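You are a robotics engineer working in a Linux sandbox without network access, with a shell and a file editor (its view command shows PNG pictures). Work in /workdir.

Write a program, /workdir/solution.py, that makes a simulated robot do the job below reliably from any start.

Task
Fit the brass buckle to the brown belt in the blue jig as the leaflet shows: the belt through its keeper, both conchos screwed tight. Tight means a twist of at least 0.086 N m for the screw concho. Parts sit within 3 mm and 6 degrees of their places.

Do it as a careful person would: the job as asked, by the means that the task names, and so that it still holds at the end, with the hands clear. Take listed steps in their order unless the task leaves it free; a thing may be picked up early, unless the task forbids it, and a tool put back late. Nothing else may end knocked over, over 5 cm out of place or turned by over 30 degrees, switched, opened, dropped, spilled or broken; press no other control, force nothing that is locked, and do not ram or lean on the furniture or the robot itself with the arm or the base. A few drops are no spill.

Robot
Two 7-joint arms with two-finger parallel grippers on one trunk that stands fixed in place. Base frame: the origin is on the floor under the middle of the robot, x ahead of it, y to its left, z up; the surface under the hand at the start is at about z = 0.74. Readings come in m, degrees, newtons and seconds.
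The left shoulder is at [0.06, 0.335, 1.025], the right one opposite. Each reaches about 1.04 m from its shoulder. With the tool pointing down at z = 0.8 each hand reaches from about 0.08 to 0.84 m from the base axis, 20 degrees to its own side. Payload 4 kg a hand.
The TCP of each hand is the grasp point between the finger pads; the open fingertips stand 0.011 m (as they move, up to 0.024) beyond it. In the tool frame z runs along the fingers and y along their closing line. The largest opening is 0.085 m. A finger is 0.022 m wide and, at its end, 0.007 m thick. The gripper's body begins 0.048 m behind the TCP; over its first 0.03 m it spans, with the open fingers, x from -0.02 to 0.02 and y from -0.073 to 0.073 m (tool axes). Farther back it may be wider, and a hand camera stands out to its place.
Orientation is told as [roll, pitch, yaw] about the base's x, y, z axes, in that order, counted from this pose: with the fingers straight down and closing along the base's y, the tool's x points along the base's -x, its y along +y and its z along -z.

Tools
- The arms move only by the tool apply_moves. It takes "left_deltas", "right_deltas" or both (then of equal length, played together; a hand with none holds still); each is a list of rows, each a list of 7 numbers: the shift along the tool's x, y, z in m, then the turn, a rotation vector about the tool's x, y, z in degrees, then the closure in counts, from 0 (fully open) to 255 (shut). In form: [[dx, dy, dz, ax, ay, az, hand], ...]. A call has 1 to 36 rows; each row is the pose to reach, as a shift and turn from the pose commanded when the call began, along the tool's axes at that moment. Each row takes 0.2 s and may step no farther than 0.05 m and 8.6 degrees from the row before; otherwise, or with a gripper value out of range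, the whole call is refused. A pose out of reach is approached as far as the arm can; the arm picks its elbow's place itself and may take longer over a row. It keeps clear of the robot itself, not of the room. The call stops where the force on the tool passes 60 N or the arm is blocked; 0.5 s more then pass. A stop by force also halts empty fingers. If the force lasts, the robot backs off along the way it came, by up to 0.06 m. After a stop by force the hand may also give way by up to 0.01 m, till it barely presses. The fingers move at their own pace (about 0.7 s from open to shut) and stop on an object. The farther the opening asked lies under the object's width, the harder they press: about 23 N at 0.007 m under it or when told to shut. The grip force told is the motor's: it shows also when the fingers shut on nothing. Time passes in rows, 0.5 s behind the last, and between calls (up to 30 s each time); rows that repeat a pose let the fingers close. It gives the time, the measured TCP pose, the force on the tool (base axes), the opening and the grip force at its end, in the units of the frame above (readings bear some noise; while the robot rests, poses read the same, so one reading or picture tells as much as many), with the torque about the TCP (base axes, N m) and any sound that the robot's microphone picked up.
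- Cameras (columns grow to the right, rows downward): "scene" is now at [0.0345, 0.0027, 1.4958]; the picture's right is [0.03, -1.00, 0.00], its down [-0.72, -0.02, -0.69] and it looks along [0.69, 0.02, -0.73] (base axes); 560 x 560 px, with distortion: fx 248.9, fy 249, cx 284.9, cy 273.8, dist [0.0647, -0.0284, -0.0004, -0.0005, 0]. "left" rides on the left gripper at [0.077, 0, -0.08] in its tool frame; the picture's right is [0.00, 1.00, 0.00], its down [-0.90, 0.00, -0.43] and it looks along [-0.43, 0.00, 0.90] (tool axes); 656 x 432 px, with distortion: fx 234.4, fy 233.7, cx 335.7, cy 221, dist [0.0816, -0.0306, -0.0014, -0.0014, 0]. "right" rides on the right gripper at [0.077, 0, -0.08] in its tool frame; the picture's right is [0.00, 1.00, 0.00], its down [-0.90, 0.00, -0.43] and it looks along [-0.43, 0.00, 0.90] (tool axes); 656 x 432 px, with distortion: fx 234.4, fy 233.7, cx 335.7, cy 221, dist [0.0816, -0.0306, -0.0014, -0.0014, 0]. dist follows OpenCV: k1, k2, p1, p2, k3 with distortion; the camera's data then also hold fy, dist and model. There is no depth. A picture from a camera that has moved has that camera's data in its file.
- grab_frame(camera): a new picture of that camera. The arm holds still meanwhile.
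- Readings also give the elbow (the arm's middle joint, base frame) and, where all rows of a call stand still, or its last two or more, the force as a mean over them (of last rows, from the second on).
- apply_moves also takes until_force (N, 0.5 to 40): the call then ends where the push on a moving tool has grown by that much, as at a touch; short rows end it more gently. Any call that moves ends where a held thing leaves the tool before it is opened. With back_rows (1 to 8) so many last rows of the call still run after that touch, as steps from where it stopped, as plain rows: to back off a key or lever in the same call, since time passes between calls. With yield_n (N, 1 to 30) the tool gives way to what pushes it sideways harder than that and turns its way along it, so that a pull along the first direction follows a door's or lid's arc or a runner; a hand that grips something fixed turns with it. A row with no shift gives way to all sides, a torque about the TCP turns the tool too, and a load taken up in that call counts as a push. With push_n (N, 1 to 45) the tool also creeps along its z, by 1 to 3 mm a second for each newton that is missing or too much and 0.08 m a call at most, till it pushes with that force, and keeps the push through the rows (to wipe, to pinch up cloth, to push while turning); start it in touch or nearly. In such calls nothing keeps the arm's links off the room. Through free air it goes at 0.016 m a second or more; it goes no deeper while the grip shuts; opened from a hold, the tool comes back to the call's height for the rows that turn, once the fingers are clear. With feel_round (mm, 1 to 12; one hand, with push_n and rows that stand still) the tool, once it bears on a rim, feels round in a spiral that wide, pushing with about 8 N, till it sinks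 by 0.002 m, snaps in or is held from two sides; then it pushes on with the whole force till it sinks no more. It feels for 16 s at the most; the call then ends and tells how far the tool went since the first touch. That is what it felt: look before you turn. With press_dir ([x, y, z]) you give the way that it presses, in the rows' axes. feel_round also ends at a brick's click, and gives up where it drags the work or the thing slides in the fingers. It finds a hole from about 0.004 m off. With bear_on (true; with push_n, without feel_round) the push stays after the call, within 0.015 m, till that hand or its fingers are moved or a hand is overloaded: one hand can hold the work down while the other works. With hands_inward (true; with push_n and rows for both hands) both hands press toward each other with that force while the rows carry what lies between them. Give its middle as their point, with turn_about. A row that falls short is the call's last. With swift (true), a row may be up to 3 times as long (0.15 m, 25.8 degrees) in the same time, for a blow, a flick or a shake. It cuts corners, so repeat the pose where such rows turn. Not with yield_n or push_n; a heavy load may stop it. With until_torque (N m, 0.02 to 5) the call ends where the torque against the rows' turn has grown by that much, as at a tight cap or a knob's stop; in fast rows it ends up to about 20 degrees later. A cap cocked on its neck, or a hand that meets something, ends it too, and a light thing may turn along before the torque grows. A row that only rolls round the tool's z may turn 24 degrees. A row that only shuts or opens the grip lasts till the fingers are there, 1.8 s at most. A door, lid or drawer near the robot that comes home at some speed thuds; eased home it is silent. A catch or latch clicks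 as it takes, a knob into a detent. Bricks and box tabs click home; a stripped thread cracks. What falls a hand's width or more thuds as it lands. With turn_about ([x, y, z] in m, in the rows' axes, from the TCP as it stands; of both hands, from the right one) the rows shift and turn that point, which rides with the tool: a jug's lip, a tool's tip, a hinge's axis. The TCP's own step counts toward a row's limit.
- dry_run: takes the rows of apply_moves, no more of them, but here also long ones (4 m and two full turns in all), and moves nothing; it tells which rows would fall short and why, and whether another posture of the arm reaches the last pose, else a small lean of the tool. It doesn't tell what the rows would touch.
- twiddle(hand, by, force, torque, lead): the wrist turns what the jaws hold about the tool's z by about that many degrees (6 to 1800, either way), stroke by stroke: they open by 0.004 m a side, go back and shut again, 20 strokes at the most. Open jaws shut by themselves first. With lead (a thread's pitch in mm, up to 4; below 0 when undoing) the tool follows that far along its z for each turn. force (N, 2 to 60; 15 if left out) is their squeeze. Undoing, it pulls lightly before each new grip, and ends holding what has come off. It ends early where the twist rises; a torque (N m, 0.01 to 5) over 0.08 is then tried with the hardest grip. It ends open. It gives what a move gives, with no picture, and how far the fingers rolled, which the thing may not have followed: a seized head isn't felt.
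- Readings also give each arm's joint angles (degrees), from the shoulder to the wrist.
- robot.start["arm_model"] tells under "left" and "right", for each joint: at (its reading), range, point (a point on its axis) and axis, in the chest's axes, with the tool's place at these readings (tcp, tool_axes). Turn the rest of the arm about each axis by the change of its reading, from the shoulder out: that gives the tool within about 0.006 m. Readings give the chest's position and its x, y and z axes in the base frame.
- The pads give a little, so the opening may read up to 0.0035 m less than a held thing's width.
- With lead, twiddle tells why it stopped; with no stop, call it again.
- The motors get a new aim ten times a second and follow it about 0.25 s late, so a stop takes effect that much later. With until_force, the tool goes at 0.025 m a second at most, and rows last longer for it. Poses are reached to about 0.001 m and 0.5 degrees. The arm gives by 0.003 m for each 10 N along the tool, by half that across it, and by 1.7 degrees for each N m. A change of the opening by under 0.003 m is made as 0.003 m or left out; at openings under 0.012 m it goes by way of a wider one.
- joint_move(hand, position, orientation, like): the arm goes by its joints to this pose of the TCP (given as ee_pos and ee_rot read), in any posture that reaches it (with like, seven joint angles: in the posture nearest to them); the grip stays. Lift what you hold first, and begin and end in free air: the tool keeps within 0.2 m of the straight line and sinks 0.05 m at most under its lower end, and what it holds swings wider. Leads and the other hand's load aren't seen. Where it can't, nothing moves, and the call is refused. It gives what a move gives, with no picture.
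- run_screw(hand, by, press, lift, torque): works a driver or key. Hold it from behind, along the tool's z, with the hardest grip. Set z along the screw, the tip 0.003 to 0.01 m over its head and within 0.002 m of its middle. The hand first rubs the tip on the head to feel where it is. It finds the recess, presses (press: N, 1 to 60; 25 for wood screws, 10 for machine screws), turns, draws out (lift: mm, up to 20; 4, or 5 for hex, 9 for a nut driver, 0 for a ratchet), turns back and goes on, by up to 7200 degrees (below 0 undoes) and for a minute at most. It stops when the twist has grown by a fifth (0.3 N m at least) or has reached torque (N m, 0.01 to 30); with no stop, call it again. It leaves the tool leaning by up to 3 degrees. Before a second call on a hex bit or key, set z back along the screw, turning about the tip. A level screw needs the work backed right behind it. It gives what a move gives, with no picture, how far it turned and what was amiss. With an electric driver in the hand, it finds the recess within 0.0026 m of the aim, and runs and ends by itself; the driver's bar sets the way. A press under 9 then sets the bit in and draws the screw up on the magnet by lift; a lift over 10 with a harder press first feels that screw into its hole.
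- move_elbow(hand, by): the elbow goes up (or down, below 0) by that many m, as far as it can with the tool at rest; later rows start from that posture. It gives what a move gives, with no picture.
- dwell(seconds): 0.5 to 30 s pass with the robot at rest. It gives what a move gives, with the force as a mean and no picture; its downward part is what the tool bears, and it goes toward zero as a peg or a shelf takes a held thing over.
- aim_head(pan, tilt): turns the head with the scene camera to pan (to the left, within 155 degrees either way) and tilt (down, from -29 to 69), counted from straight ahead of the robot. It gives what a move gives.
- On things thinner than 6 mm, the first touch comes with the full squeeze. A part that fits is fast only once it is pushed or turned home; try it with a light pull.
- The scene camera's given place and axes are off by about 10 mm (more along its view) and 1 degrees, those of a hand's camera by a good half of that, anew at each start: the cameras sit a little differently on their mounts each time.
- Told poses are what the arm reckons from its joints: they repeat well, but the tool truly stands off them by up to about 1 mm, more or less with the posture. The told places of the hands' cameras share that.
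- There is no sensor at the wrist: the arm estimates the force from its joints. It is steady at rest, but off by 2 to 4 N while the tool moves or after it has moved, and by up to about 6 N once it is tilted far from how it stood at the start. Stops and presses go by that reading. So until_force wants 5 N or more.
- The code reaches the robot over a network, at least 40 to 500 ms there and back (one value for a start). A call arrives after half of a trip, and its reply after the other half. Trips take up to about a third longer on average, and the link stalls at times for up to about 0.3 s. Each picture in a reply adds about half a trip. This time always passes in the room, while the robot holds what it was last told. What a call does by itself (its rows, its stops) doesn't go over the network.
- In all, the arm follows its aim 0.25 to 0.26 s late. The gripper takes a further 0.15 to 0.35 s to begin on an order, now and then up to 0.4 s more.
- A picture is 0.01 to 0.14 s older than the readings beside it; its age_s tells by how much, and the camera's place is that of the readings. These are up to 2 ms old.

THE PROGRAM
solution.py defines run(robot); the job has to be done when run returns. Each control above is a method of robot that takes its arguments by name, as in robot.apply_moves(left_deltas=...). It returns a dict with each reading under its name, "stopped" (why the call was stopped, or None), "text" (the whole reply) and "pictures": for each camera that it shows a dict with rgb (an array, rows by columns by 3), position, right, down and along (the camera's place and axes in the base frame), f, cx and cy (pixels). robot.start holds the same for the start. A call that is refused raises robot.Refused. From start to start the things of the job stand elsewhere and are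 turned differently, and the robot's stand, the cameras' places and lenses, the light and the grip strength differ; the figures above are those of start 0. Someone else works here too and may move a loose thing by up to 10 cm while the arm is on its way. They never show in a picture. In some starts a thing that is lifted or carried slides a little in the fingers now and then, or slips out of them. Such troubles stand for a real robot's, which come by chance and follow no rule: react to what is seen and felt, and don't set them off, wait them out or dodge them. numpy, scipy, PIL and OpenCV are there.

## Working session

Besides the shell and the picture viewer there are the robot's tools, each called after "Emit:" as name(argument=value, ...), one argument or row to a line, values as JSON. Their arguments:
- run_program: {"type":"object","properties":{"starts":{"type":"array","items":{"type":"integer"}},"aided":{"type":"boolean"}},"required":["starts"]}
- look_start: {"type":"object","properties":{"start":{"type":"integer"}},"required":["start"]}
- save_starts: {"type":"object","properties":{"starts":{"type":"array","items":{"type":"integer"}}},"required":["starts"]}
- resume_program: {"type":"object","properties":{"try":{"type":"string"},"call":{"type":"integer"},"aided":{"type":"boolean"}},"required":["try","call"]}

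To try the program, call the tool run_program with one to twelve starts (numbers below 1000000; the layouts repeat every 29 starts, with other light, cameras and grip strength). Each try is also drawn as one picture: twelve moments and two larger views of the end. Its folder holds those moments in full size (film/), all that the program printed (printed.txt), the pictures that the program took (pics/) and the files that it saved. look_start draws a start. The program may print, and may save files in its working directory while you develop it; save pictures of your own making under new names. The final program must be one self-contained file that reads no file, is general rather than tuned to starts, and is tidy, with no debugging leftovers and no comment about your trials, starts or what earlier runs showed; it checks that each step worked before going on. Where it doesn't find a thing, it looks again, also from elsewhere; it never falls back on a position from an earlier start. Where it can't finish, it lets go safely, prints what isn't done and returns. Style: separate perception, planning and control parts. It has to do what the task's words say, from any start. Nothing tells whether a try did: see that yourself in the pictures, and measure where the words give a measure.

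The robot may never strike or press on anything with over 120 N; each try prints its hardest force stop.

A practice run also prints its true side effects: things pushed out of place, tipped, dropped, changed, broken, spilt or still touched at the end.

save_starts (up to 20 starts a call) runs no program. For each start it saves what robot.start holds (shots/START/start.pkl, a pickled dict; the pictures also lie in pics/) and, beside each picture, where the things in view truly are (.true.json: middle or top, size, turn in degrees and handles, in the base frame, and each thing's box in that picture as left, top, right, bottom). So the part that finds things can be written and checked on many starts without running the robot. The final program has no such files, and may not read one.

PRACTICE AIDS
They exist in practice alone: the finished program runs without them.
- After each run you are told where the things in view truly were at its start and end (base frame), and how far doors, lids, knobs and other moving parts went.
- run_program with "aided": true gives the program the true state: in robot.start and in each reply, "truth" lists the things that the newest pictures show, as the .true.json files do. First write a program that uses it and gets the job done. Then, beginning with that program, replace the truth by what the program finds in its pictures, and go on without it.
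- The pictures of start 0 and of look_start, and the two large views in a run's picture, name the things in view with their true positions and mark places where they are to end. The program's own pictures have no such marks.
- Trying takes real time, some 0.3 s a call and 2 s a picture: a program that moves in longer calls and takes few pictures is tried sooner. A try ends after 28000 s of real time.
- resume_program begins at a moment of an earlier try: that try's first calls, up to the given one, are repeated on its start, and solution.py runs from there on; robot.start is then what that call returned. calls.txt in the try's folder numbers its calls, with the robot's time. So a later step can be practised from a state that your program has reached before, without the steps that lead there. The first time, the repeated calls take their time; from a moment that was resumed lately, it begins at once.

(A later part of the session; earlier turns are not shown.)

View /workdir/v/m.png

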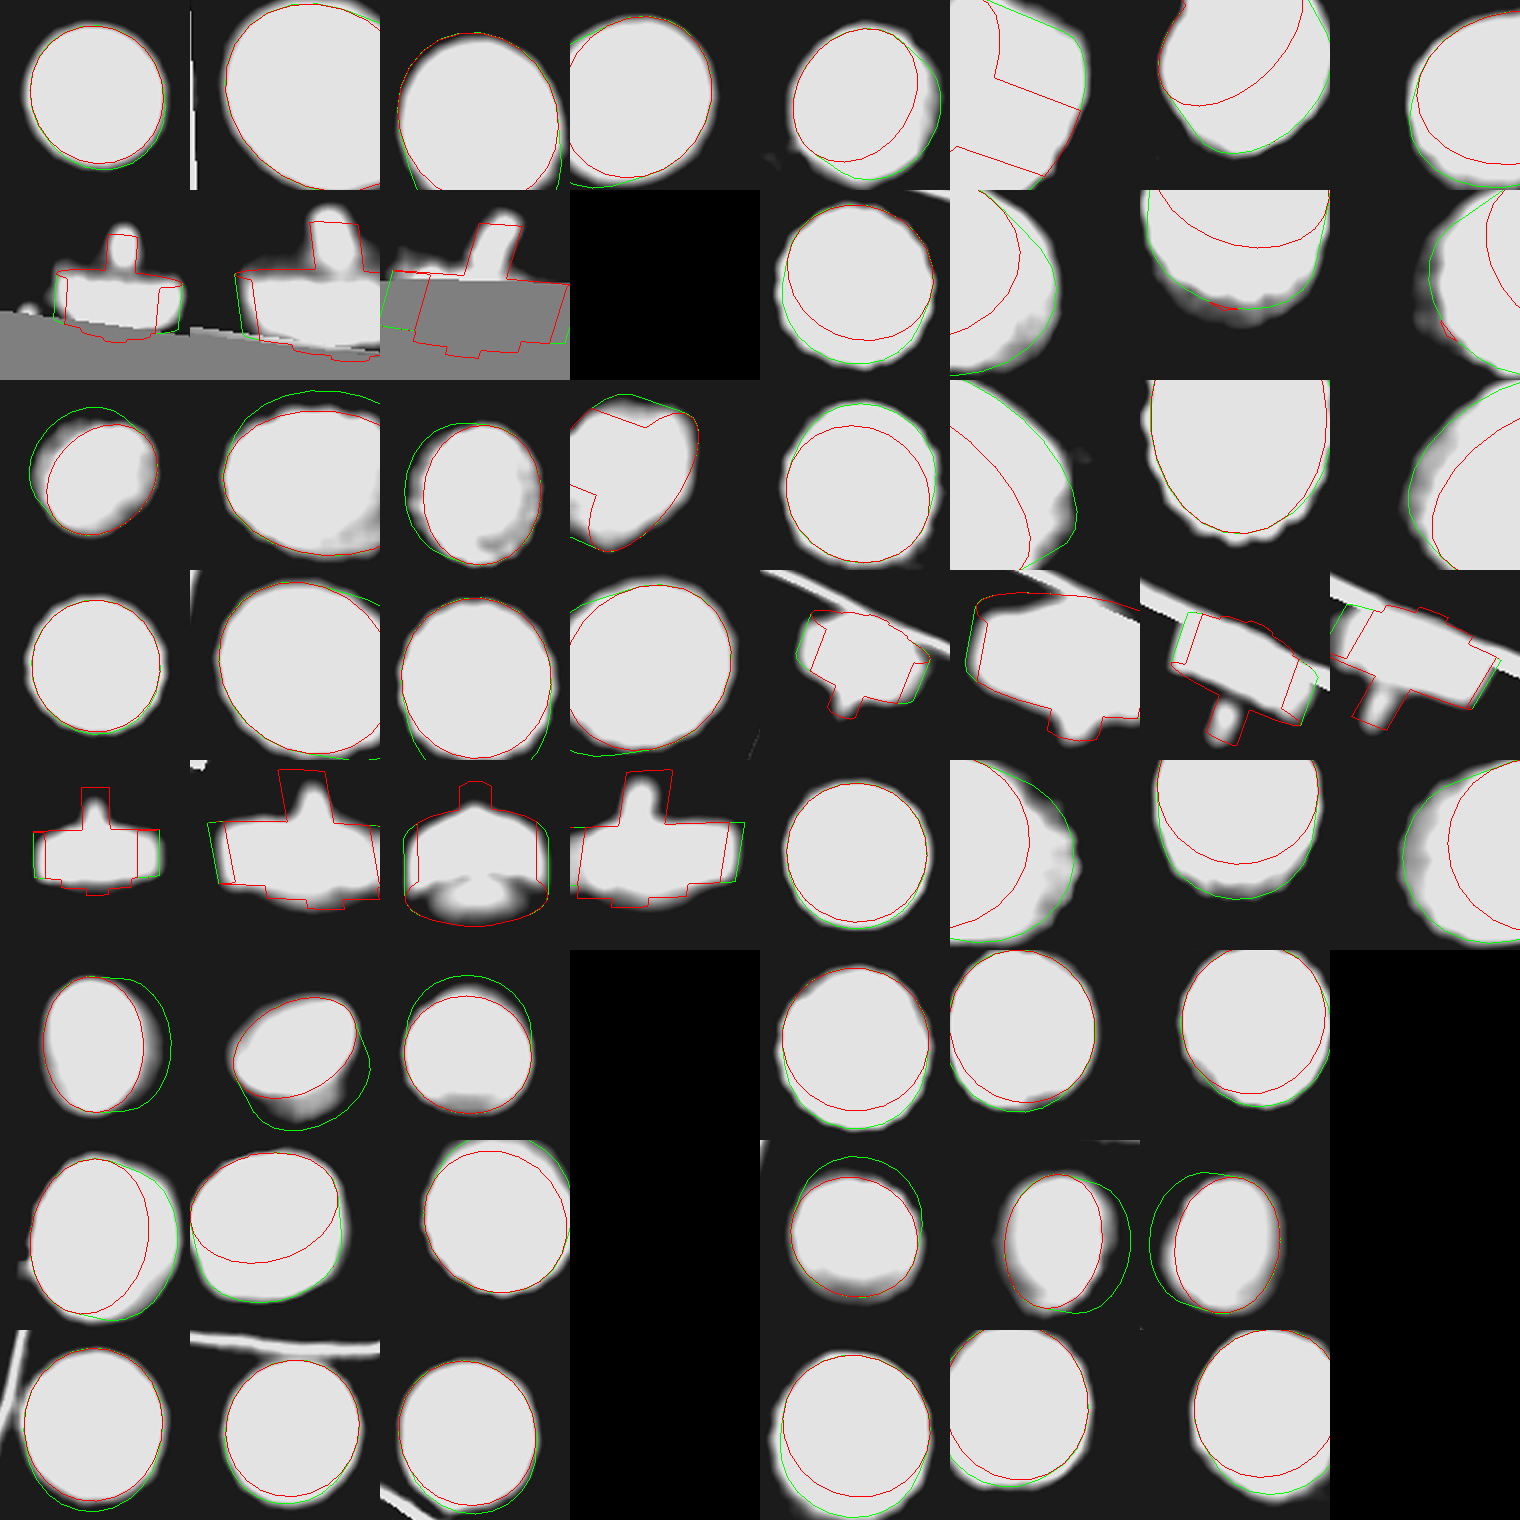

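```bash
cd /workdir && wc -l src/* && cat src/a_geom.py src/b_models.py src/c_view.py
```

```text
  186 src/a_geom.py
   91 src/b_models.py
  187 src/c_view.py
  224 src/d_find.py
   92 src/e_recognise.py
  272 src/f_plan.py
  136 src/g_arm.py
  486 src/h_job.py
 1674 total
"""Fits the brass buckle to the brown belt in the blue jig.

The order is the leaflet's: buckle into the jig, keeper into its slot, belt
through the keeper, then both conchos.  Lengths are in m and angles in degrees
unless noted; a pose is a 4 x 4 matrix.
"""
from dataclasses import dataclass
from functools import cached_property, lru_cache, partial
from itertools import product
from operator import itemgetter

import cv2
import numpy as np
from numpy.linalg import inv as inverse
from scipy import ndimage
from scipy.optimize import least_squares
from scipy.spatial.transform import Rotation

MM = 0.001


# ============================================================== geometry

def pose(position=(0, 0, 0), rotation=np.eye(3)):
    matrix = np.eye(4)
    matrix[:3, :3] = rotation
    matrix[:3, 3] = position
    return matrix


def shift(x=0.0, y=0.0, z=0.0):
    return pose((x, y, z))


def turn(axis, degrees):
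    return pose(rotation=Rotation.from_euler(axis, degrees, degrees=True).as_matrix())


def apply(matrix, points):
    return np.asarray(points, float) @ matrix[:3, :3].T + matrix[:3, 3]


def from_twist(twist):
    """The pose for a shift (m) followed by a rotation vector (rad)."""
    return pose(twist[:3], Rotation.from_rotvec(twist[3:]).as_matrix())


def to_twist(matrix):
    return np.r_[matrix[:3, 3], Rotation.from_matrix(matrix[:3, :3]).as_rotvec()]


def unit(vectors):
    return vectors / (np.linalg.norm(vectors, axis=-1, keepdims=True) + 1e-12)


def wrap(degrees):
    return (degrees + 180.0) % 360.0 - 180.0


def heading(matrix):
    """The direction of a pose's x axis, seen from above."""
    return np.degrees(np.arctan2(matrix[1, 0], matrix[0, 0]))


def tilt(matrix):
    return np.degrees(np.arccos(np.clip(matrix[2, 2], -1.0, 1.0)))


def offset(first, second):
    """How far two poses are apart, as a distance and an angle."""
    twist = to_twist(inverse(first) @ second)
    return np.linalg.norm(twist[:3]), np.degrees(np.linalg.norm(twist[3:]))


def grid(xs, ys):
    return np.stack(np.meshgrid(xs, ys), -1)


class Prism:
    """A convex outline drawn out along an axis; all given in mm."""

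    def __init__(self, outline, low, high, axis="z", stuff=None):
        outline = np.asarray(outline, float)
        count = len(outline)
        order = {"x": [2, 0, 1], "y": [0, 2, 1], "z": [0, 1, 2]}[axis]
        rings = [np.c_[outline, np.full(count, end)][:, order] for end in (low, high)]
        self.stuff = stuff
        self.corners = np.vstack(rings) * MM
        self.middle = self.corners.mean(0)
        here, ahead = np.arange(count), (np.arange(count) + 1) % count
        along = np.array([0.0, 0.0, 1.0])[order]
        sides = np.cross(self.corners[ahead] - self.corners[here], along)
        normals = unit(np.vstack([sides, along, along]))
        anchors = self.corners[np.r_[here, 0, count]]
        inward = ((anchors - self.middle) * normals).sum(1) < 0
        normals[inward] *= -1
        self.normals, self.offsets = normals, (normals * anchors).sum(1)
        ends = np.full(count, count)
        # Each edge: its two corners, then its two faces.
        self.edges = np.vstack([np.c_[here, ahead, here, ends],
                                np.c_[here + count, ahead + count, here, ends + 1],
                                np.c_[ahead, ahead + count, here, ahead]])

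    def cast(self, origin, rays):
        """Distance along each ray to the solid (inf for a miss) and the face that it meets."""
        slope = rays @ self.normals.T
        slope[np.abs(slope) < 1e-9] = 1e-9
        reach = (self.offsets - self.normals @ origin) / slope
        entries = np.where(slope < 0, reach, -np.inf)
        near, far = entries.max(1), np.where(slope > 0, reach, np.inf).min(1)
        return np.where((near <= far) & (near > 0), near, np.inf), entries.argmax(1)


def box(xs, ys, zs, stuff=None):
    outline = [(xs[0], ys[0]), (xs[1], ys[0]), (xs[1], ys[1]), (xs[0], ys[1])]
    return Prism(outline, zs[0], zs[1], stuff=stuff)


def circle(radius, centre=(0, 0), sides=24):
    angles = np.arange(sides) * 2 * np.pi / sides
    return np.c_[np.cos(angles), np.sin(angles)] * radius + centre


class Shape:
    """A rigid thing made of prisms, with points along their edges; creases tells if inner edges can be trusted."""

    def __init__(self, stuff, prisms, spacing=1.5 * MM, creases=True):
        self.stuff, self.prisms, self.creases = stuff, prisms, creases
        for prism in prisms:
            prism.stuff = stuff if prism.stuff is None else prism.stuff
        self.corners = np.vstack([prism.corners for prism in prisms])
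        self.middle = (self.corners.min(0) + self.corners.max(0)) / 2
        self.radius = np.linalg.norm(self.corners - self.middle, axis=1).max()
        points, tangents, faces = [], [], []
        for prism in prisms:
            for first, second, face_a, face_b in prism.edges:
                start, span = prism.corners[first], prism.corners[second] - prism.corners[first]
                count = max(1, int(np.linalg.norm(span) / spacing))
                for share in (np.arange(count) + 0.5) / count:
                    points.append(start + share * span)
                    tangents.append(span)
                    faces.append(prism.normals[[face_a, face_b]])
        self.points, self.tangents, self.faces = np.array(points), unit(np.array(tangents)), np.array(faces)


@dataclass
class Body:
    """A shape at a pose."""
    shape: Shape
    pose: np.ndarray

    @property
    def middle(self):
        return apply(self.pose, self.shape.middle)

    @property
    def corners(self):
        return apply(self.pose, self.shape.corners)

    @property
    def points(self):
        return apply(self.pose, self.shape.points)

    def turned(self, rotation):
        """The body turned about its middle."""
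        return Body(self.shape, pose(self.middle) @ rotation @ pose(-self.middle) @ self.pose)


def cast(bodies, origin, rays):
    """For unit rays from one origin: the distance, normal, material and body of what they meet."""
    depth, normals = np.full(len(rays), np.inf), np.zeros((len(rays), 3))
    stuff, owner = np.full(len(rays), WOOD), np.full(len(rays), -1)
    for index, body in enumerate(bodies):
        start, local = apply(inverse(body.pose), origin), rays @ body.pose[:3, :3]
        towards = body.shape.middle - start
        near = np.flatnonzero(towards @ towards - (local @ towards) ** 2 < body.shape.radius ** 2)
        for prism in body.shape.prisms if len(near) else ():
            distance, face = prism.cast(start, local[near])
            closer = distance < depth[near]
            hit = near[closer]
            depth[hit], stuff[hit], owner[hit] = distance[closer], prism.stuff, index
            normals[hit] = prism.normals[face[closer]] @ body.pose[:3, :3].T
    return depth, normals, stuff, owner


WOOD, BLUE, BRASS, LEATHER, STEEL, DARK, UNKNOWN = range(7)


# ============================================================== the things and their sizes

def jig_shape():
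    """Origin on the table under the base's middle; x runs from the end stop towards the belt's coil."""
    prisms = [box((-135, 135), (-41.7, 41.7), (0, 13)),
              box((-131.3, 17.6), (-12.8, 12.8), (13, 19.6)),
              Prism([(-131.3, 19.6), (-120, 19.6), (-120, 23.4), (-122, 24.6), (-131.3, 24.6)], -12.8, 12.8, "y"),
              box((17.6, 31), (-11.6, 11.6), (13, 23.4)),
              box((31, 45.6), (-20.5, 20.5), (13, 19.6)),
              box((45.6, 130.2), (-23.8, 23.8), (13, 23.9))]
    for side in (1, -1):
        ledge = np.array([(10.7, 13), (27.8, 13), (27.8, 23.9), (11.6, 23.9), (10.7, 21.7)])
        rail = np.array([(-67.3, 16.8), (-67.3, 27.8), (29.4, 27.8), (29.4, 20.2), (18.1, 16.8)])
        slot_end = np.array([(20.5, 13), (27.8, 13), (27.8, 25.9), (21.3, 25.9), (20.5, 24.5)])
        prisms += [Prism(ledge * (side, 1), -67.3, 31, "x"), Prism(rail * (1, side), 23.9, 26.6),
                   Prism(slot_end * (side, 1), 32, 45, "x")]
        prisms += [Prism(circle(4, (x, side * 33.1), 12), 13, 13.3, stuff=STEEL) for x in (-125, 123)]
    return Shape(BLUE, prisms, spacing=2 * MM)


def holder_shape():
    screws = [Prism(circle(4, (side * 45, -side * 11), 12), 15.6, 16, stuff=STEEL) for side in (1, -1)]
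    return Shape(LEATHER, [box((-52, 52), (-19, 19), (0, 15.6)), *screws])


def buckle_shape():
    """Origin on the underside; x runs from the frame towards the tang's end."""
    prisms = [box((-18.7, 67.7), (-9.9, 9.9), (0, 3.6)), box((-24.1, -18.7), (-22.5, 22.5), (0, 8.1)),
              Prism([(-68, -17.9), (-68, 17.9), (-62.9, 22.5), (-62.9, -22.5)], 0, 8.1),
              box((-62.9, -24.1), (17.2, 22.5), (0, 8.1)), box((-62.9, -24.1), (-22.5, -17.2), (0, 8.1)),
              box((-68, -21), (-1, 1), (8.1, 11.2))]
    prisms += [Prism(circle(2.8, (x, 0), 10), -0.05, 3.65, stuff=DARK) for x in TANG_HOLES]
    return Shape(BRASS, prisms, spacing=1 * MM)


def keeper_shape():
    """Origin on the underside; the belt goes through along x."""
    bars = [box((-6, 6), (-19.1, 19.1), heights) for heights in ((0, 2), (12.2, 14.2))]
    ends = [box((-6, 6), sides, (2, 12.2)) for sides in ((17.1, 19.1), (-19.1, -17.1))]
    return Shape(BRASS, bars + ends, spacing=0.7 * MM, creases=False)


def belt_shape():
    """Origin on the underside; x runs from the tip towards the coil."""
    strap = [(-99.5, -13), (-99.5, 13), (-96.5, 16), (67, 16), (67, -16), (-96.5, -16)]
    holes = [Prism(circle(3.5, (x, 0), 10), -0.05, 3.85, stuff=UNKNOWN) for x in BELT_HOLES]
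    return Shape(LEATHER, [Prism(strap, 0, 3.8), Prism(circle(32, (67, 34), 36), -16, 16, "y"), *holes])


def concho_shape():
    """Origin under the head, whose side mirrors the table."""
    head = [Prism(circle(10.6), 7.48, 7.5), Prism(circle(10.65), 0.02, 7.48, stuff=WOOD), Prism(circle(10.6), 0, 0.02)]
    dome = [Prism(circle(6, sides=12), 7.5, 9.3), Prism(circle(2, sides=8), 9.3, 10.6)]
    return Shape(STEEL, [*head, *dome, Prism(circle(2.5, sides=8), -7, 0, stuff=UNKNOWN)], 1 * MM, creases=False)


def tip_length(opening):
    """How far the fingertips stand beyond the TCP: they swing forward as they shut."""
    return np.sqrt((57.1 * MM) ** 2 - (opening / 2 - 5.5 * MM) ** 2) - 32.5 * MM


@lru_cache(maxsize=None)
def hand_shape(opening_mm):
    """The gripper in the tool's frame: palm, wrist, camera, and each finger with its two links."""
    def link(start, end, half):
        span = unit(np.subtract(end, start)) * half
        across = span[::-1] * (1, -1)
        return np.array([start - span + across, start - span - across, end + span - across, end + span + across])

    face, tip = opening_mm / 2, tip_length(opening_mm * MM) / MM
    swing = np.radians(41.1) - np.arcsin((face - 4.9) / 57.1)
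    knuckle = np.array([30.6 + 31.7 * np.cos(swing - 0.12), -83.5 + 31.7 * np.sin(swing - 0.12)])
    pieces = [(np.array([(face, tip), (face + 7.5, tip), (face + 7.5, tip - 38), (face, tip - 38)]), 11),
              (np.array([(face + 7, tip - 9), (face + 11, tip - 12), (face + 20, tip - 40), (face + 30, tip - 47),
                         (face + 28, tip - 57), (face + 2, tip - 48)]), 11),
              (link((12.7, -77), (face + 7.8, tip - 45), 6.5), 19.5),
              (link(knuckle, (face + 25.3, tip - 51), 7), 14)]
    prisms = [Prism(outline * (side, 1), -half, half, "x") for outline, half in pieces for side in (1, -1)]
    prisms += [Prism([(-16, -66), (16, -66), (38, -90), (38, -140), (-38, -140), (-38, -90)], -42, 42, "y"),
               Prism(circle(55, sides=12), -300, -140)]
    return Shape(UNKNOWN, prisms, spacing=5 * MM)


TANG_HOLES = (9.8, 53.8)        # mm along the buckle
BELT_HOLES = (-71.8, -27.8)     # mm along the belt
BELT_TIP = (-99.5 * MM, 0, 0)
JIG, HOLDER, CONCHO = jig_shape(), holder_shape(), concho_shape()
BUCKLE, KEEPER, BELT = buckle_shape(), keeper_shape(), belt_shape()
CAMERA = Shape(UNKNOWN, [box((40, 105), (-25, 25), (-115, -68))], spacing=8 * MM)


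# ============================================================== perception: pictures and edges

TABLE = 0.74
WOOD_TINT = np.array([0.08, 0.22, 5.05])


class View:
    """One picture, its lens, the camera's pose and the robot's own parts that stand in the way."""

    def __init__(self, picture):
        self.rgb = picture["rgb"].astype(np.float32)
        self.focal = np.array([picture["f"], picture.get("fy", picture["f"])])
        self.centre = np.array([picture["cx"], picture["cy"]])
        self.lens = np.array(picture.get("dist", np.zeros(5)), float)
        left, _, right = np.linalg.svd(np.c_[picture["right"], picture["down"], picture["along"]])
        self.told = pose(picture["position"], left @ right)
        self.pose = self.told
        self.screens = []
        radii = np.linspace(0.0, 1.65, 166)
        growth = 1 + 3 * self.lens[0] * radii ** 2 + 5 * self.lens[1] * radii ** 4 + 7 * self.lens[4] * radii ** 6
        self.widest = radii[np.cumprod(growth > 0.55) > 0].max()

    def _bend(self, flat):
        k1, k2, p1, p2, k3 = self.lens
        x, y = flat[..., 0], flat[..., 1]
        square = x * x + y * y
        gain = 1 + square * (k1 + square * (k2 + square * k3))
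        return np.stack([x * gain + 2 * p1 * x * y + p2 * (square + 2 * x * x),
                         y * gain + p1 * (square + 2 * y * y) + 2 * p2 * x * y], -1)

    def project(self, points, margin=2):
        """Pixels of points in the base frame, and which of them lie in the picture."""
        local = apply(inverse(self.pose), points)
        flat = local[..., :2] / np.maximum(local[..., 2:], 1e-3)
        inside = np.linalg.norm(flat, axis=-1) < self.widest
        pixels = self._bend(np.where(inside[..., None], flat, 0.0)) * self.focal + self.centre
        size = np.array(self.rgb.shape[1::-1]) - 1
        return pixels, inside & (pixels >= margin).all(-1) & (pixels <= size - margin).all(-1)

    def local_rays(self, pixels):
        bent = (np.asarray(pixels, float) - self.centre) / self.focal
        flat = bent.copy()
        for _ in range(10):
            flat = np.clip(flat + bent - self._bend(flat), -2.0, 2.0)
        return unit(np.concatenate([flat, np.ones_like(flat[..., :1])], -1))

    def rays(self, pixels):
        return self.local_rays(pixels) @ self.pose[:3, :3].T

    def cast(self, bodies, pixels):
        return cast(bodies, self.pose[:3, 3], self.rays(pixels))

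    def at_height(self, pixels, height):
        rays, origin = self.rays(pixels), self.pose[:3, 3]
        return origin + rays * (height - origin[2]) / np.minimum(rays[..., 2:], -1e-3)

    def sample(self, pixels, image=None):
        """Values at a two-dimensional array of pixels."""
        pixels = pixels.astype(np.float32)
        return cv2.remap(self.rgb if image is None else image, pixels[..., 0], pixels[..., 1],
                         cv2.INTER_LINEAR, borderMode=cv2.BORDER_REPLICATE)

    def covered(self, bodies, material=None):
        """The pixels that these bodies take up, or those of their parts of one material, with a little to spare."""
        rows, columns = self.rgb.shape[:2]
        pixels = grid(np.arange(1, columns, 3), np.arange(1, rows, 3))
        _, _, stuff, owner = self.cast(bodies, pixels.reshape(-1, 2))
        hit = (owner >= 0 if material is None else stuff == material).reshape(pixels.shape[:2])
        mask = cv2.resize(hit.astype(np.uint8), (columns, rows), interpolation=cv2.INTER_NEAREST)
        return cv2.dilate(mask, np.ones((5, 5), np.uint8)) > 0

    @cached_property
    def tints(self):
        """How much redder, yellower and brighter each pixel is than the table's wood (as logarithms)."""
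        logs = np.log(cv2.GaussianBlur(self.rgb, (0, 0), 0.7) + 8)
        tints = np.dstack([logs[..., 0] - logs[..., 1], logs[..., 1] - logs[..., 2], logs[..., 1]])
        spots = grid(np.arange(0.42, 0.85, 0.008), np.arange(-0.45, 0.55, 0.008)).reshape(-1, 2)
        pixels, inside = self.project(np.c_[spots, np.full(len(spots), TABLE)])
        seen = tints[tuple(pixels[inside].astype(int).T[::-1])]
        woody = seen[(np.abs(seen - WOOD_TINT) < (0.13, 0.16, 0.6)).all(1)]
        return (tints - (np.median(woody, axis=0) if len(woody) > 50 else WOOD_TINT)).astype(np.float32)

    def share(self, stuff):
        """How much each pixel looks like a material, from 0 to 1."""
        red, yellow, bright = np.moveaxis(self.tints, 2, 0)
        tests = {BRASS: lambda: [(yellow - 1.2 * red, 0.08, 0.24), (yellow, -0.04, 0.08)],
                 LEATHER: lambda: [(red - 0.6 * yellow, 0.06, 0.15), (red, 0.0, 0.07)],
                 BLUE: lambda: [(-yellow, 0.25, 0.35), (-red, 0.08, 0.17)],
                 STEEL: lambda: [(-yellow, 0.04, 0.12), (bright, -0.6, -0.35), (-np.abs(red + 0.06), -0.14, -0.08)],
                 WOOD: lambda: [(-np.abs(yellow), -0.17, -0.1), (-np.abs(red), -0.11, -0.06)]}[stuff]()
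        return np.min([np.clip((value - low) / (high - low), 0, 1) for value, low, high in tests], axis=0)

    def evidence(self, stuff, known=(), hidden=()):
        """The share of a material, left undecided on known bodies of it, on hidden ones and on the robot."""
        undecided = self.covered(known, stuff) | self.covered([*self.screens, *hidden])
        return np.where(undecided, 0.5, self.share(stuff)).astype(np.float32)


@dataclass
class Edges:
    """Edge points of a shape, each with the plane through the camera in which it was seen.

    outward is 1 or -1 for the side of that plane that lies off the shape, and 0 for an inner edge."""
    index: np.ndarray
    planes: np.ndarray
    outward: np.ndarray
    weights: np.ndarray
    expected: int

    def errors(self, local_points):
        """How far, in pixels, these points in the camera's frame lie off their planes."""
        return (self.planes * unit(local_points)).sum(1)


COLOURS = np.array([(150, 138, 105), (45, 66, 100), (140, 108, 36), (80, 50, 42),
                    (170, 172, 175), (32, 33, 34), (128, 128, 128)], float)


def clear_edges(view, body, others, margin=2.2):
    """The edge points of a body that are in plain sight and have no second edge within a margin of pixels.

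    Gives their indices, pixels, directions across the edge, outward sides and the materials on both sides."""
    shape, origin = body.shape, view.pose[:3, 3]
    points = body.points
    facing = np.einsum("nfk,nk->nf", shape.faces, (origin - points) @ body.pose[:3, :3]) > 0
    sharp = (shape.faces[:, 0] * shape.faces[:, 1]).sum(1) < 0.8
    pixels, inside = view.project(points, margin=6)
    index = np.flatnonzero(inside & facing.any(1) & (sharp | ~facing.all(1)))
    bodies = [body, *others]
    distance = np.linalg.norm(points[index] - origin, axis=1)
    index = index[cast(bodies, origin, unit(points[index] - origin))[0] > distance - 0.3 * MM]
    pixels = pixels[index]
    along = view.project(points[index] + 0.1 * MM * shape.tangents[index] @ body.pose[:3, :3].T)[0] - pixels
    across = unit(along)[:, ::-1] * (1, -1)
    probes = pixels + np.array([-margin, -0.3, 0.3, margin])[:, None, None] * across
    depth, normals, stuff, owner = view.cast(bodies, probes.reshape(-1, 2))
    own = ((owner == 0) & (stuff != WOOD)).astype(int).reshape(4, -1)
    depth, normals, stuff = np.minimum(depth, 9).reshape(4, -1), normals.reshape(4, -1, 3), stuff.reshape(4, -1)

    def alike(a, b, step):
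        smooth = (np.linalg.norm(normals[a] - normals[b], axis=1) < 0.55) & (np.abs(depth[a] - depth[b]) < step)
        return (stuff[a] == stuff[b]) & (smooth | (stuff[a] == WOOD) | (own[a] + own[b] == 2) & (not shape.creases))

    good = alike(0, 1, 5 * MM) & alike(2, 3, 5 * MM) & ~alike(1, 2, 2.5 * MM) & (stuff != UNKNOWN).all(0)
    good &= own[1] + own[2] > 0
    return index[good], pixels[good], across[good], (own[1] - own[2])[good], stuff[1:3, good].T


def find_edges(view, body, others, reach, creases=True, margin=2.2):
    """Looks for each of a body's edge points within a reach of pixels."""
    edges = clear_edges(view, body, others, margin)
    if not creases:
        edges = [array[edges[-1][:, 0] != edges[-1][:, 1]] for array in edges]
    index, pixels, across, outward, stuff = edges
    if not len(index):
        return Edges(index, np.zeros((0, 3)), outward, np.zeros(0), 0)
    mixed = stuff[:, 0] != stuff[:, 1]
    step = 0.25
    offsets = np.arange(-reach - 3, reach + 3 + step, step)
    along = across[:, ::-1] * (1, -1)
    line = pixels[:, None] + offsets[None, :, None] * across[:, None]
    profile = np.mean([view.sample(line + side * along[:, None]) for side in (-1, 0, 1)], axis=0)
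    slope = ndimage.gaussian_filter1d(profile, 0.6 / step, axis=1, order=1, mode="nearest") / step
    size = np.linalg.norm(slope, axis=2)

    # Between two materials the change of colour has to go the expected way.
    logs = np.log(profile + 12)
    change = ndimage.gaussian_filter1d(logs, 1.0 / step, axis=1, order=1, mode="nearest") / step
    wanted = np.log(COLOURS[stuff[:, 1]] + 12) - np.log(COLOURS[stuff[:, 0]] + 12)
    shade = np.where((stuff == DARK).any(1), 0.0, 0.85)[:, None]
    wanted = unit(wanted - shade * wanted.mean(1, keepdims=True))
    change = change - shade[:, None] * change.mean(2, keepdims=True)
    score = np.where(mixed[:, None], np.einsum("nsk,nk->ns", change, wanted) / 0.02, size / 3.0)

    peak = (size[:, 1:-1] >= size[:, :-2]) & (size[:, 1:-1] > size[:, 2:]) & (np.abs(offsets[1:-1]) <= reach)
    ranking = np.where(peak, score[:, 1:-1] * np.exp(-0.5 * (offsets[1:-1] / reach) ** 2), 0.0)
    best, rows = ranking.argmax(1) + 1, np.arange(len(index))
    before, top, after = (size[rows, best + side] for side in (-1, 0, 1))
    offset = offsets[best] + step * 0.5 * (before - after) / np.minimum(before - 2 * top + after, -1e-6)
    found = (ranking.max(1) > 0) & (score[rows, best] > 1.0)
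    spot = pixels + np.where(found, offset, 0.0)[:, None] * across
    planes = unit(np.cross(view.local_rays(spot - 0.5 * along), view.local_rays(spot + 0.5 * along)))
    planes /= (planes * view.local_rays(spot + across)).sum(1, keepdims=True)
    weights = np.clip(top / 12.0, 0.2, 1.0) * np.where(mixed, 1.0, 0.6)
    return Edges(index[found], planes[found], outward[found], weights[found], len(index))
```

```bash
cd /workdir && cat src/d_find.py src/e_recognise.py
```

```text
# ============================================================== perception: finding things

score_of = itemgetter(0)


def paint(body, camera, pixels, size):
    """A picture of a body from its corners' pixels: 1 for its own colour, 2 where it mirrors the table."""
    canvas, shape, origin = np.zeros(size, np.uint8), body.shape, apply(inverse(body.pose), camera)
    ends = np.cumsum([len(prism.corners) for prism in shape.prisms])
    outlines = np.split(np.round(pixels * 16).astype(np.int32), ends[:-1])
    for index in np.argsort(-np.linalg.norm([prism.middle - origin for prism in shape.prisms], axis=1)):
        prism, outline = shape.prisms[index], outlines[index]
        cv2.fillConvexPoly(canvas, cv2.convexHull(outline), 1 + (prism.stuff == WOOD), shift=4)
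        if prism.stuff == WOOD:
            ray, count = unit(prism.middle - origin), len(outline) // 2
            normals = prism.normals[:count]
            mirrored = (ray - 2 * (normals @ ray)[:, None] * normals) @ body.pose[2, :3]
            for face in np.flatnonzero((normals @ ray < 0) & (mirrored > 0)):
                ahead = (face + 1) % count
                cv2.fillConvexPoly(canvas, outline[[face, ahead, ahead + count, face + count]], 1, shift=4)
    return canvas


def stencil(view, body, zoom):
    """A body's outline as a kernel that scores 1 where just that outline is filled, and its corner's pixel."""
    pixels, inside = view.project(body.corners, margin=-150)
    if not inside.all():
        return None, None
    camera = view.pose[:3, 3]
    rim = int(np.ceil(zoom * max(2.5, 4 * MM * view.focal[0] / np.linalg.norm(body.middle - camera))))
    corner = pixels.min(0) - (rim + 1) / zoom
    pixels = (pixels - corner) * zoom
    canvas = paint(body, camera, pixels, np.ceil(pixels.max(0)).astype(int)[::-1] + rim + 2)
    filled, empty = canvas == 1, canvas == 0
    ring = empty & (cv2.distanceTransform(np.uint8(empty), cv2.DIST_L2, 3) <= rim)
    return (filled / max(filled.sum(), 1) - ring / ring.sum()).astype(np.float32), corner


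def slide(view, evidence, body, leeway):
    """Moves a body level, by up to a leeway, to where its outline covers the evidence best: score and pose."""
    middle = body.middle
    scale = view.focal[0] / np.linalg.norm(middle - view.pose[:3, 3])
    zoom = 55 / (body.shape.radius * scale)
    kernel, corner = stencil(view, body, zoom)
    if kernel is None:
        return -1.0, body.pose
    spare = int(np.ceil(leeway * scale * zoom))
    window = np.c_[np.eye(2) / zoom, corner - spare / zoom]
    patch = cv2.warpAffine(evidence, window, tuple(np.add(kernel.shape[::-1], 2 * spare).tolist()),
                           flags=cv2.INTER_LINEAR | cv2.WARP_INVERSE_MAP, borderValue=0.5)
    _, score, _, spot = cv2.minMaxLoc(cv2.matchTemplate(patch, kernel, cv2.TM_CCORR))
    pixel = view.project(middle, margin=-150)[0] + (np.array(spot) - spare) / zoom
    return score, pose(view.at_height(pixel, middle[2]) - middle) @ body.pose


def blobs(view, evidence, shape, height, area):
    """The patches of evidence that may be a shape, if it lies at a height: their places and lengths."""
    count, _, stats, centres = cv2.connectedComponentsWithStats((evidence > 0.6).astype(np.uint8))
    for index in range(1, count):
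        spot = view.at_height(centres[index], height)
        pixel = np.linalg.norm(spot - view.pose[:3, 3]) / view.focal[0]
        extent = stats[index, 2:4].max() * pixel
        if area(spot) and 0.45 * shape.radius < extent < 0.6 and stats[index, 4] >= 5:
            yield spot, extent


def search(view, evidence, shape, period, area):
    """Where a shape may lie flat on the table, best first, as (score, pose).

    period is the turn after which it looks the same, and area is a test on places."""
    found = []
    for spot, extent in blobs(view, evidence, shape, TABLE + shape.middle[2], area):
        start = Body(shape, pose(spot - shape.middle))
        leeway = min(max(0.5 * shape.radius, 0.5 * extent), 0.1)
        best = max((slide(view, evidence, start.turned(turn("z", angle)), leeway) for angle in range(0, period, 12)),
                   key=score_of)
        for step in (4.0, 1.3) if best[0] > 0.25 else ():
            best = max((slide(view, evidence, Body(shape, best[1]).turned(turn("z", side * step)), 0.15 * shape.radius)
                        for side in range(-2, 3)), key=score_of)
        found.append(best)
    return sorted(found, key=score_of, reverse=True)


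def place(views, evidences, body, leeway):
    """Slides a body onto the evidence in several views and puts it where the lines of sight meet: score and pose."""
    scores, poses = zip(*(slide(view, evidence, body, leeway) for view, evidence in zip(views, evidences)))
    scores, origins = np.maximum(scores, 0.01), np.array([view.pose[:3, 3] for view in views])
    rays = unit(np.array([apply(where, body.shape.middle) for where in poses]) - origins)
    across, weights = np.eye(3) - rays[:, :, None] * rays[:, None], scores ** 2
    for _ in range(3):
        pull = across * weights[:, None, None] + 1e-6 * np.eye(3)
        point = np.linalg.solve(pull.sum(0), np.einsum("nij,nj->i", pull, origins))
        misses = np.linalg.norm(np.einsum("nij,nj->ni", across, point - origins), axis=1)
        agreement = 1 / (1 + (misses / (3 * MM + 0.05 * body.shape.radius)) ** 2)
        weights = (scores * agreement) ** 2
    return np.mean(scores * agreement), pose(point - body.middle) @ body.pose


class Likeness:
    """Scores a pose of a shape near a spot by how well it explains the colours in several views."""

    def __init__(self, views, evidences, shape, spot, known):
        self.shape, self.windows = shape, []
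        for view, evidence in zip(views, evidences):
            distance = np.linalg.norm(spot - view.pose[:3, 3])
            zoom = 36 * distance / view.focal[0] / shape.radius
            corner = view.project(spot, margin=-150)[0] - 100 / zoom
            pixels = corner + grid(np.arange(200), np.arange(200)) / zoom
            depth, _, behind, _ = (array.reshape(200, 200, -1)[..., 0]
                                   for array in view.cast([*view.screens, *known], pixels.reshape(-1, 2)))
            in_sight = (pixels >= 0).all(2) & (pixels < view.rgb.shape[1::-1]).all(2)
            in_sight &= depth > distance - shape.radius - 10 * MM
            colours, sure = view.sample(pixels, view.tints)[..., :2], view.sample(pixels, evidence) > 0.9
            core = sure & (np.linalg.norm(grid(np.arange(200), np.arange(200)) - 100, axis=2) < 36)
            if core.sum() < 30:
                continue
            colour, own = np.median(colours[core], axis=0), np.full((200, 200), 0.5)
            for stuff in set(behind.ravel()) - {shape.stuff, UNKNOWN}:
                ground = (behind == stuff) & ~sure
                span = np.median(colours[ground], axis=0) - colour if ground.any() else np.zeros(2)
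                if span @ span > 0.08 ** 2:
                    own[behind == stuff] = np.clip(1 - (colours[behind == stuff] - colour) @ span / (span @ span), 0, 1)
            own = np.clip(4 * own - 2, -1, 1)
            gains = [np.zeros_like(own), own, np.where(behind == WOOD, 0.35 * own + 0.25, own)]
            self.windows.append((view, corner, zoom, np.array(gains) * in_sight))

    def __call__(self, where):
        total, corners = 0.0, apply(where, self.shape.corners)
        for view, corner, zoom, gains in self.windows:
            pixels, inside = view.project(corners, margin=-150)
            if inside.all():
                canvas = paint(Body(self.shape, where), view.pose[:3, 3], (pixels - corner) * zoom, gains.shape[1:])
                total += gains[1][canvas == 1].sum() + gains[2][canvas == 2].sum()
        return total / 1000 - max(TABLE - 2 * MM - corners[:, 2].min(), 0) / (10 * MM)


def search_tumbled(views, evidences, shape, spot, attitudes, known):
    """How a shape may lie near a spot, best first, as (score, pose), starting from some attitudes."""
    start, likeness = Body(shape, pose(spot - shape.middle)), Likeness(views, evidences, shape, spot, known)
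    poses = [place(views, evidences, start.turned(attitude), 12 * MM + 0.5 * shape.radius)[1] for attitude in attitudes]
    trials, chance = [(likeness(where), where) for where in poses], np.random.default_rng(0)
    for keep, steps, size in ((30, 30, 1.0), (14, 60, 0.6), (6, 100, 0.3), (4, 100, 0.12)):
        trials = sorted(trials, key=score_of, reverse=True)[:keep]
        for index, _ in product(range(len(trials)), range(steps)):
            twist = size * chance.normal(size=6) * (chance.random(6) < 0.5) * np.repeat([0.08 * shape.radius, 0.2], 3)
            where = trials[index][1] @ pose(shape.middle) @ from_twist(twist) @ pose(-shape.middle)
            trials[index] = max(trials[index], (likeness(where), where), key=score_of)
    return sorted(trials, key=score_of, reverse=True)


@dataclass
class Fit:
    """A pose drawn onto a picture's edges; match is the share of the expected edges that were found on it."""
    pose: np.ndarray
    covariance: np.ndarray
    match: float


def fit(views, body, others, spread, frame=None, slack=3 * MM):
    """Draws a body onto its edges in some pictures.

    spread tells how far it may be off, as shifts (mm) and turns (degrees) in a frame, by default the base's
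    axes at the body's middle; slack is how far from the outline the edges are first looked for."""
    frame = pose(body.middle) if frame is None else frame
    # The last unknown is by how many pixels blur and glare make the outline swell.
    prior = np.r_[np.array(spread[:3]) * MM, np.radians(spread[3:]), 0.3] ** -2.0
    widest = max(slack * views[0].focal[0] / np.linalg.norm(body.middle - views[0].pose[:3, 3]), 2.0)
    state, local = np.zeros(7), inverse(frame) @ body.pose
    for reach in np.r_[widest, np.geomspace(widest, 1.5, 3 + int(widest / 2)), 1.5]:
        moved = frame @ from_twist(state[:6])
        weight, pull, matched, expected = np.diag(prior), prior * state, 0, 0
        for view in views:
            edges = find_edges(view, Body(body.shape, moved @ local), [*view.screens, *others], reach, reach <= 3)
            to_camera = inverse(view.pose) @ moved
            points = apply(local, body.shape.points[edges.index])
            seen = apply(to_camera, points)
            errors = edges.errors(seen) + state[6] * edges.outward
            slopes = edges.planes / np.linalg.norm(seen, axis=1, keepdims=True) @ to_camera[:3, :3]
            slopes = np.c_[slopes, np.cross(points, slopes), edges.outward]
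            # Neighbouring edge points err alike, so a picture counts as a few dozen readings at most.
            trust = edges.weights / (1 + (errors / (0.3 * reach)) ** 2) / 0.3 ** 2 / max(1.0, len(errors) / 40)
            weight, pull = weight + slopes.T @ (slopes * trust[:, None]), pull + slopes.T @ (trust * errors)
            matched, expected = matched + (np.abs(errors) < 0.9).sum(), expected + edges.expected
        state = state - np.linalg.solve(weight, pull)
    return Fit(frame @ from_twist(state[:6]) @ local, np.linalg.inv(weight)[:6, :6], matched / max(expected, 15))


def filling(views, body, others):
    """The share of a body's visible outline that has its material's colour; 0 if hardly any is in sight."""
    shares = []
    for view in views:
        pixels, inside = view.project(body.points)
        if inside.sum() >= 10:
            pixels = grid(*np.linspace(pixels[inside].min(0), pixels[inside].max(0), 70).T)
            _, _, stuff, owner = view.cast([body, *view.screens, *others], pixels.reshape(-1, 2))
            own = (owner == 0) & (stuff == body.shape.stuff)
            shares.extend(view.sample(pixels, view.share(body.shape.stuff)).ravel()[own])
    return float(np.mean(shares)) if len(shares) > 30 else 0.0


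def solve_mount(sightings, jig, doubt):
    """How a camera really sits on its mount and where the jig stands, from the jig as seen in several views.

    sightings are (view, fit in the jig's frame); doubt is how far the given jig may be off sideways.
    Also gives the middling error of the sightings, in their own standard deviations."""
    wobble = np.diag(np.r_[[0.45 * MM] * 3, np.radians([0.1] * 3)] ** 2)
    items = [(view.told, inverse(view.pose) @ seen.pose,
              np.linalg.inv(np.linalg.cholesky(seen.covariance + wobble))) for view, seen in sightings]
    spread = np.r_[[8 * MM] * 3, np.radians([1.0] * 3), doubt, doubt, 0.7 * MM, doubt / 0.2]
    level = shift(*jig[:2, 3], TABLE) @ turn("z", heading(jig))

    def poses(values):
        values = values * spread
        return from_twist(values[:6]), level @ from_twist(np.r_[values[6:9], 0, 0, values[9]])

    def errors(values):
        mount, place = poses(values)
        return np.concatenate([values] + [whiten @ to_twist(inverse(place) @ told @ mount @ seen)
                                          for told, seen, whiten in items])

    result = least_squares(errors, np.zeros(10), loss="soft_l1", f_scale=1.5)
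    return (*poses(result.x), np.median(np.abs(result.fun[10:])))


# ============================================================== perception: telling what is where

FLAT = (4, 4, 0.7, 0.2, 0.2, 6)             # spreads for fit: a thing that lies level at a known height,
LOOSE = (4, 4, 3, 4, 4, 6)                  # one that may rest on something,
NESTED = (2, 2, 0.4, 0.2, 0.2, 2)           # one that lies in its nest,
PINCHED = (1, 0.3, 0.5, 0.3, 0.8, 0.5)      # one between the pads (tool axes),
SLID = (4, 0.3, 3, 0.3, 5, 0.7)             # the same once it has slid there,
STEADY = (1.5, 1.5, 1.2, 0.25, 0.25, 0.3)   # a fixture that has been measured before,
UNMEASURED = (8, 8, 12, 1.2, 1.2, 3)        # and the jig through a camera whose mount is not known yet


def on_table(spot):
    return 0.35 < spot[0] < 0.95 and abs(spot[1]) < 0.75


def near(middle, radius):
    """A test for the places on the table that lie within a radius."""
    return lambda spot: on_table(spot) and np.linalg.norm(spot[:2] - middle[:2]) < radius


def confirmed(view, body, others, spread, frame=None, slack=3 * MM, least=0.55):
    """The fit of a body that is expected at its pose, or None if edges and colour do not bear it out."""
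    found = fit(view, body, others, spread, frame, slack)
    if found.match < 0.75:
        again = fit(view, Body(body.shape, found.pose), others, spread, frame, slack)
        found = max(found, again, key=lambda trial: trial.match)
    return found if found.match >= least and filling(view, Body(body.shape, found.pose), others) > 0.4 else None


def settled(seen):
    """A pose that is close to lying flat on the table, made to do so."""
    flat = abs(seen[2, 3] - TABLE) < 3 * MM and tilt(seen) < 2
    return shift(*seen[:2, 3], TABLE) @ turn("z", heading(seen)) if flat else seen


def find_jig(view, area):
    """The fit of the jig wherever it stands in a hand camera's picture, or None."""
    for score, guess in search(view, JIG, [shift(z=TABLE)], 180, area)[:1]:
        fits = [confirmed(view, Body(JIG, way), [], UNMEASURED, way, 8 * MM)
                for way in (guess, guess @ turn("z", 180)) if score > 0.45]
        return max(filter(None, fits), key=lambda found: found.match, default=None)
    return None


def find_loose(view, shape, period, area, known):
    """The pose of a loose thing in a hand camera's picture, on the table or on the jig, or None."""
    alike = [body for body in known if body.shape is not JIG]
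    for height, spread in ((0.0, FLAT), (22 * MM, LOOSE)):
        for score, guess in search(view, shape, [shift(z=TABLE + height)], period, area, alike)[:3]:
            found = confirmed(view, Body(shape, guess), known, spread) if score > 0.4 else None
            if found:
                return settled(found.pose)
    return None


def find_held(view, shape, tool, in_hand, others):
    """The pose of a thing between the fingers, also if it has slid or swung there, or None.

    A small thing's swing does not show in its outline, so only its slide is looked for."""
    pads, expected = tool @ shift(z=15 * MM), tool @ in_hand
    found = fit(view, Body(shape, expected), others, PINCHED, pads)
    if found.match < 0.7:
        if shape.radius > 30 * MM:
            moves, spread, slack = [turn("y", swing) for swing in (0, 7, -7, 15, -15)], SLID, 6 * MM
        else:
            moves, spread, slack = [shift(x * MM) for x in (2.5, -2.5, 5, -5, 8, -8)], PINCHED, 2 * MM
        fits = [fit(view, Body(shape, pads @ move @ inverse(pads) @ expected), others, spread, pads, slack)
                for move in moves]
        near_pads = [trial for trial in fits if offset(pads, trial.pose @ inverse(expected) @ pads)[0] < 12 * MM]
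        best = max(near_pads, key=lambda trial: trial.match, default=found)
        found = best if best.match > found.match + 0.15 else found
    return found.pose if found.match > (0.2 if shape is CONCHO else 0.4) else None


class Clutter:
    """Where a picture shows neither bare table nor a known body."""
    CORNER, STEP = np.array([0.25, -0.8]), 4 * MM

    def __init__(self, view, known):
        spots = self.CORNER + self.STEP * grid(np.arange(200), np.arange(400))
        pixels, inside = view.project(np.dstack([spots, np.full(spots.shape[:2], TABLE)]))
        taken = ndimage.binary_opening(~inside | (view.sample(pixels, view.share(WOOD)) < 0.5), np.ones((2, 2)))
        explained = view.sample(pixels, view.covered(known).astype(np.float32)) > 0.5
        taken &= ~ndimage.binary_dilation(explained, iterations=5)
        self.distances = ndimage.distance_transform_edt(~taken) * self.STEP

    def room(self, points):
        """The least distance, seen from above, between these points and any clutter."""
        cells = (points[:, :2] - self.CORNER) / self.STEP
        return ndimage.map_coordinates(self.distances, cells.T[::-1], order=0, mode="nearest").min(initial=1.0)
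```

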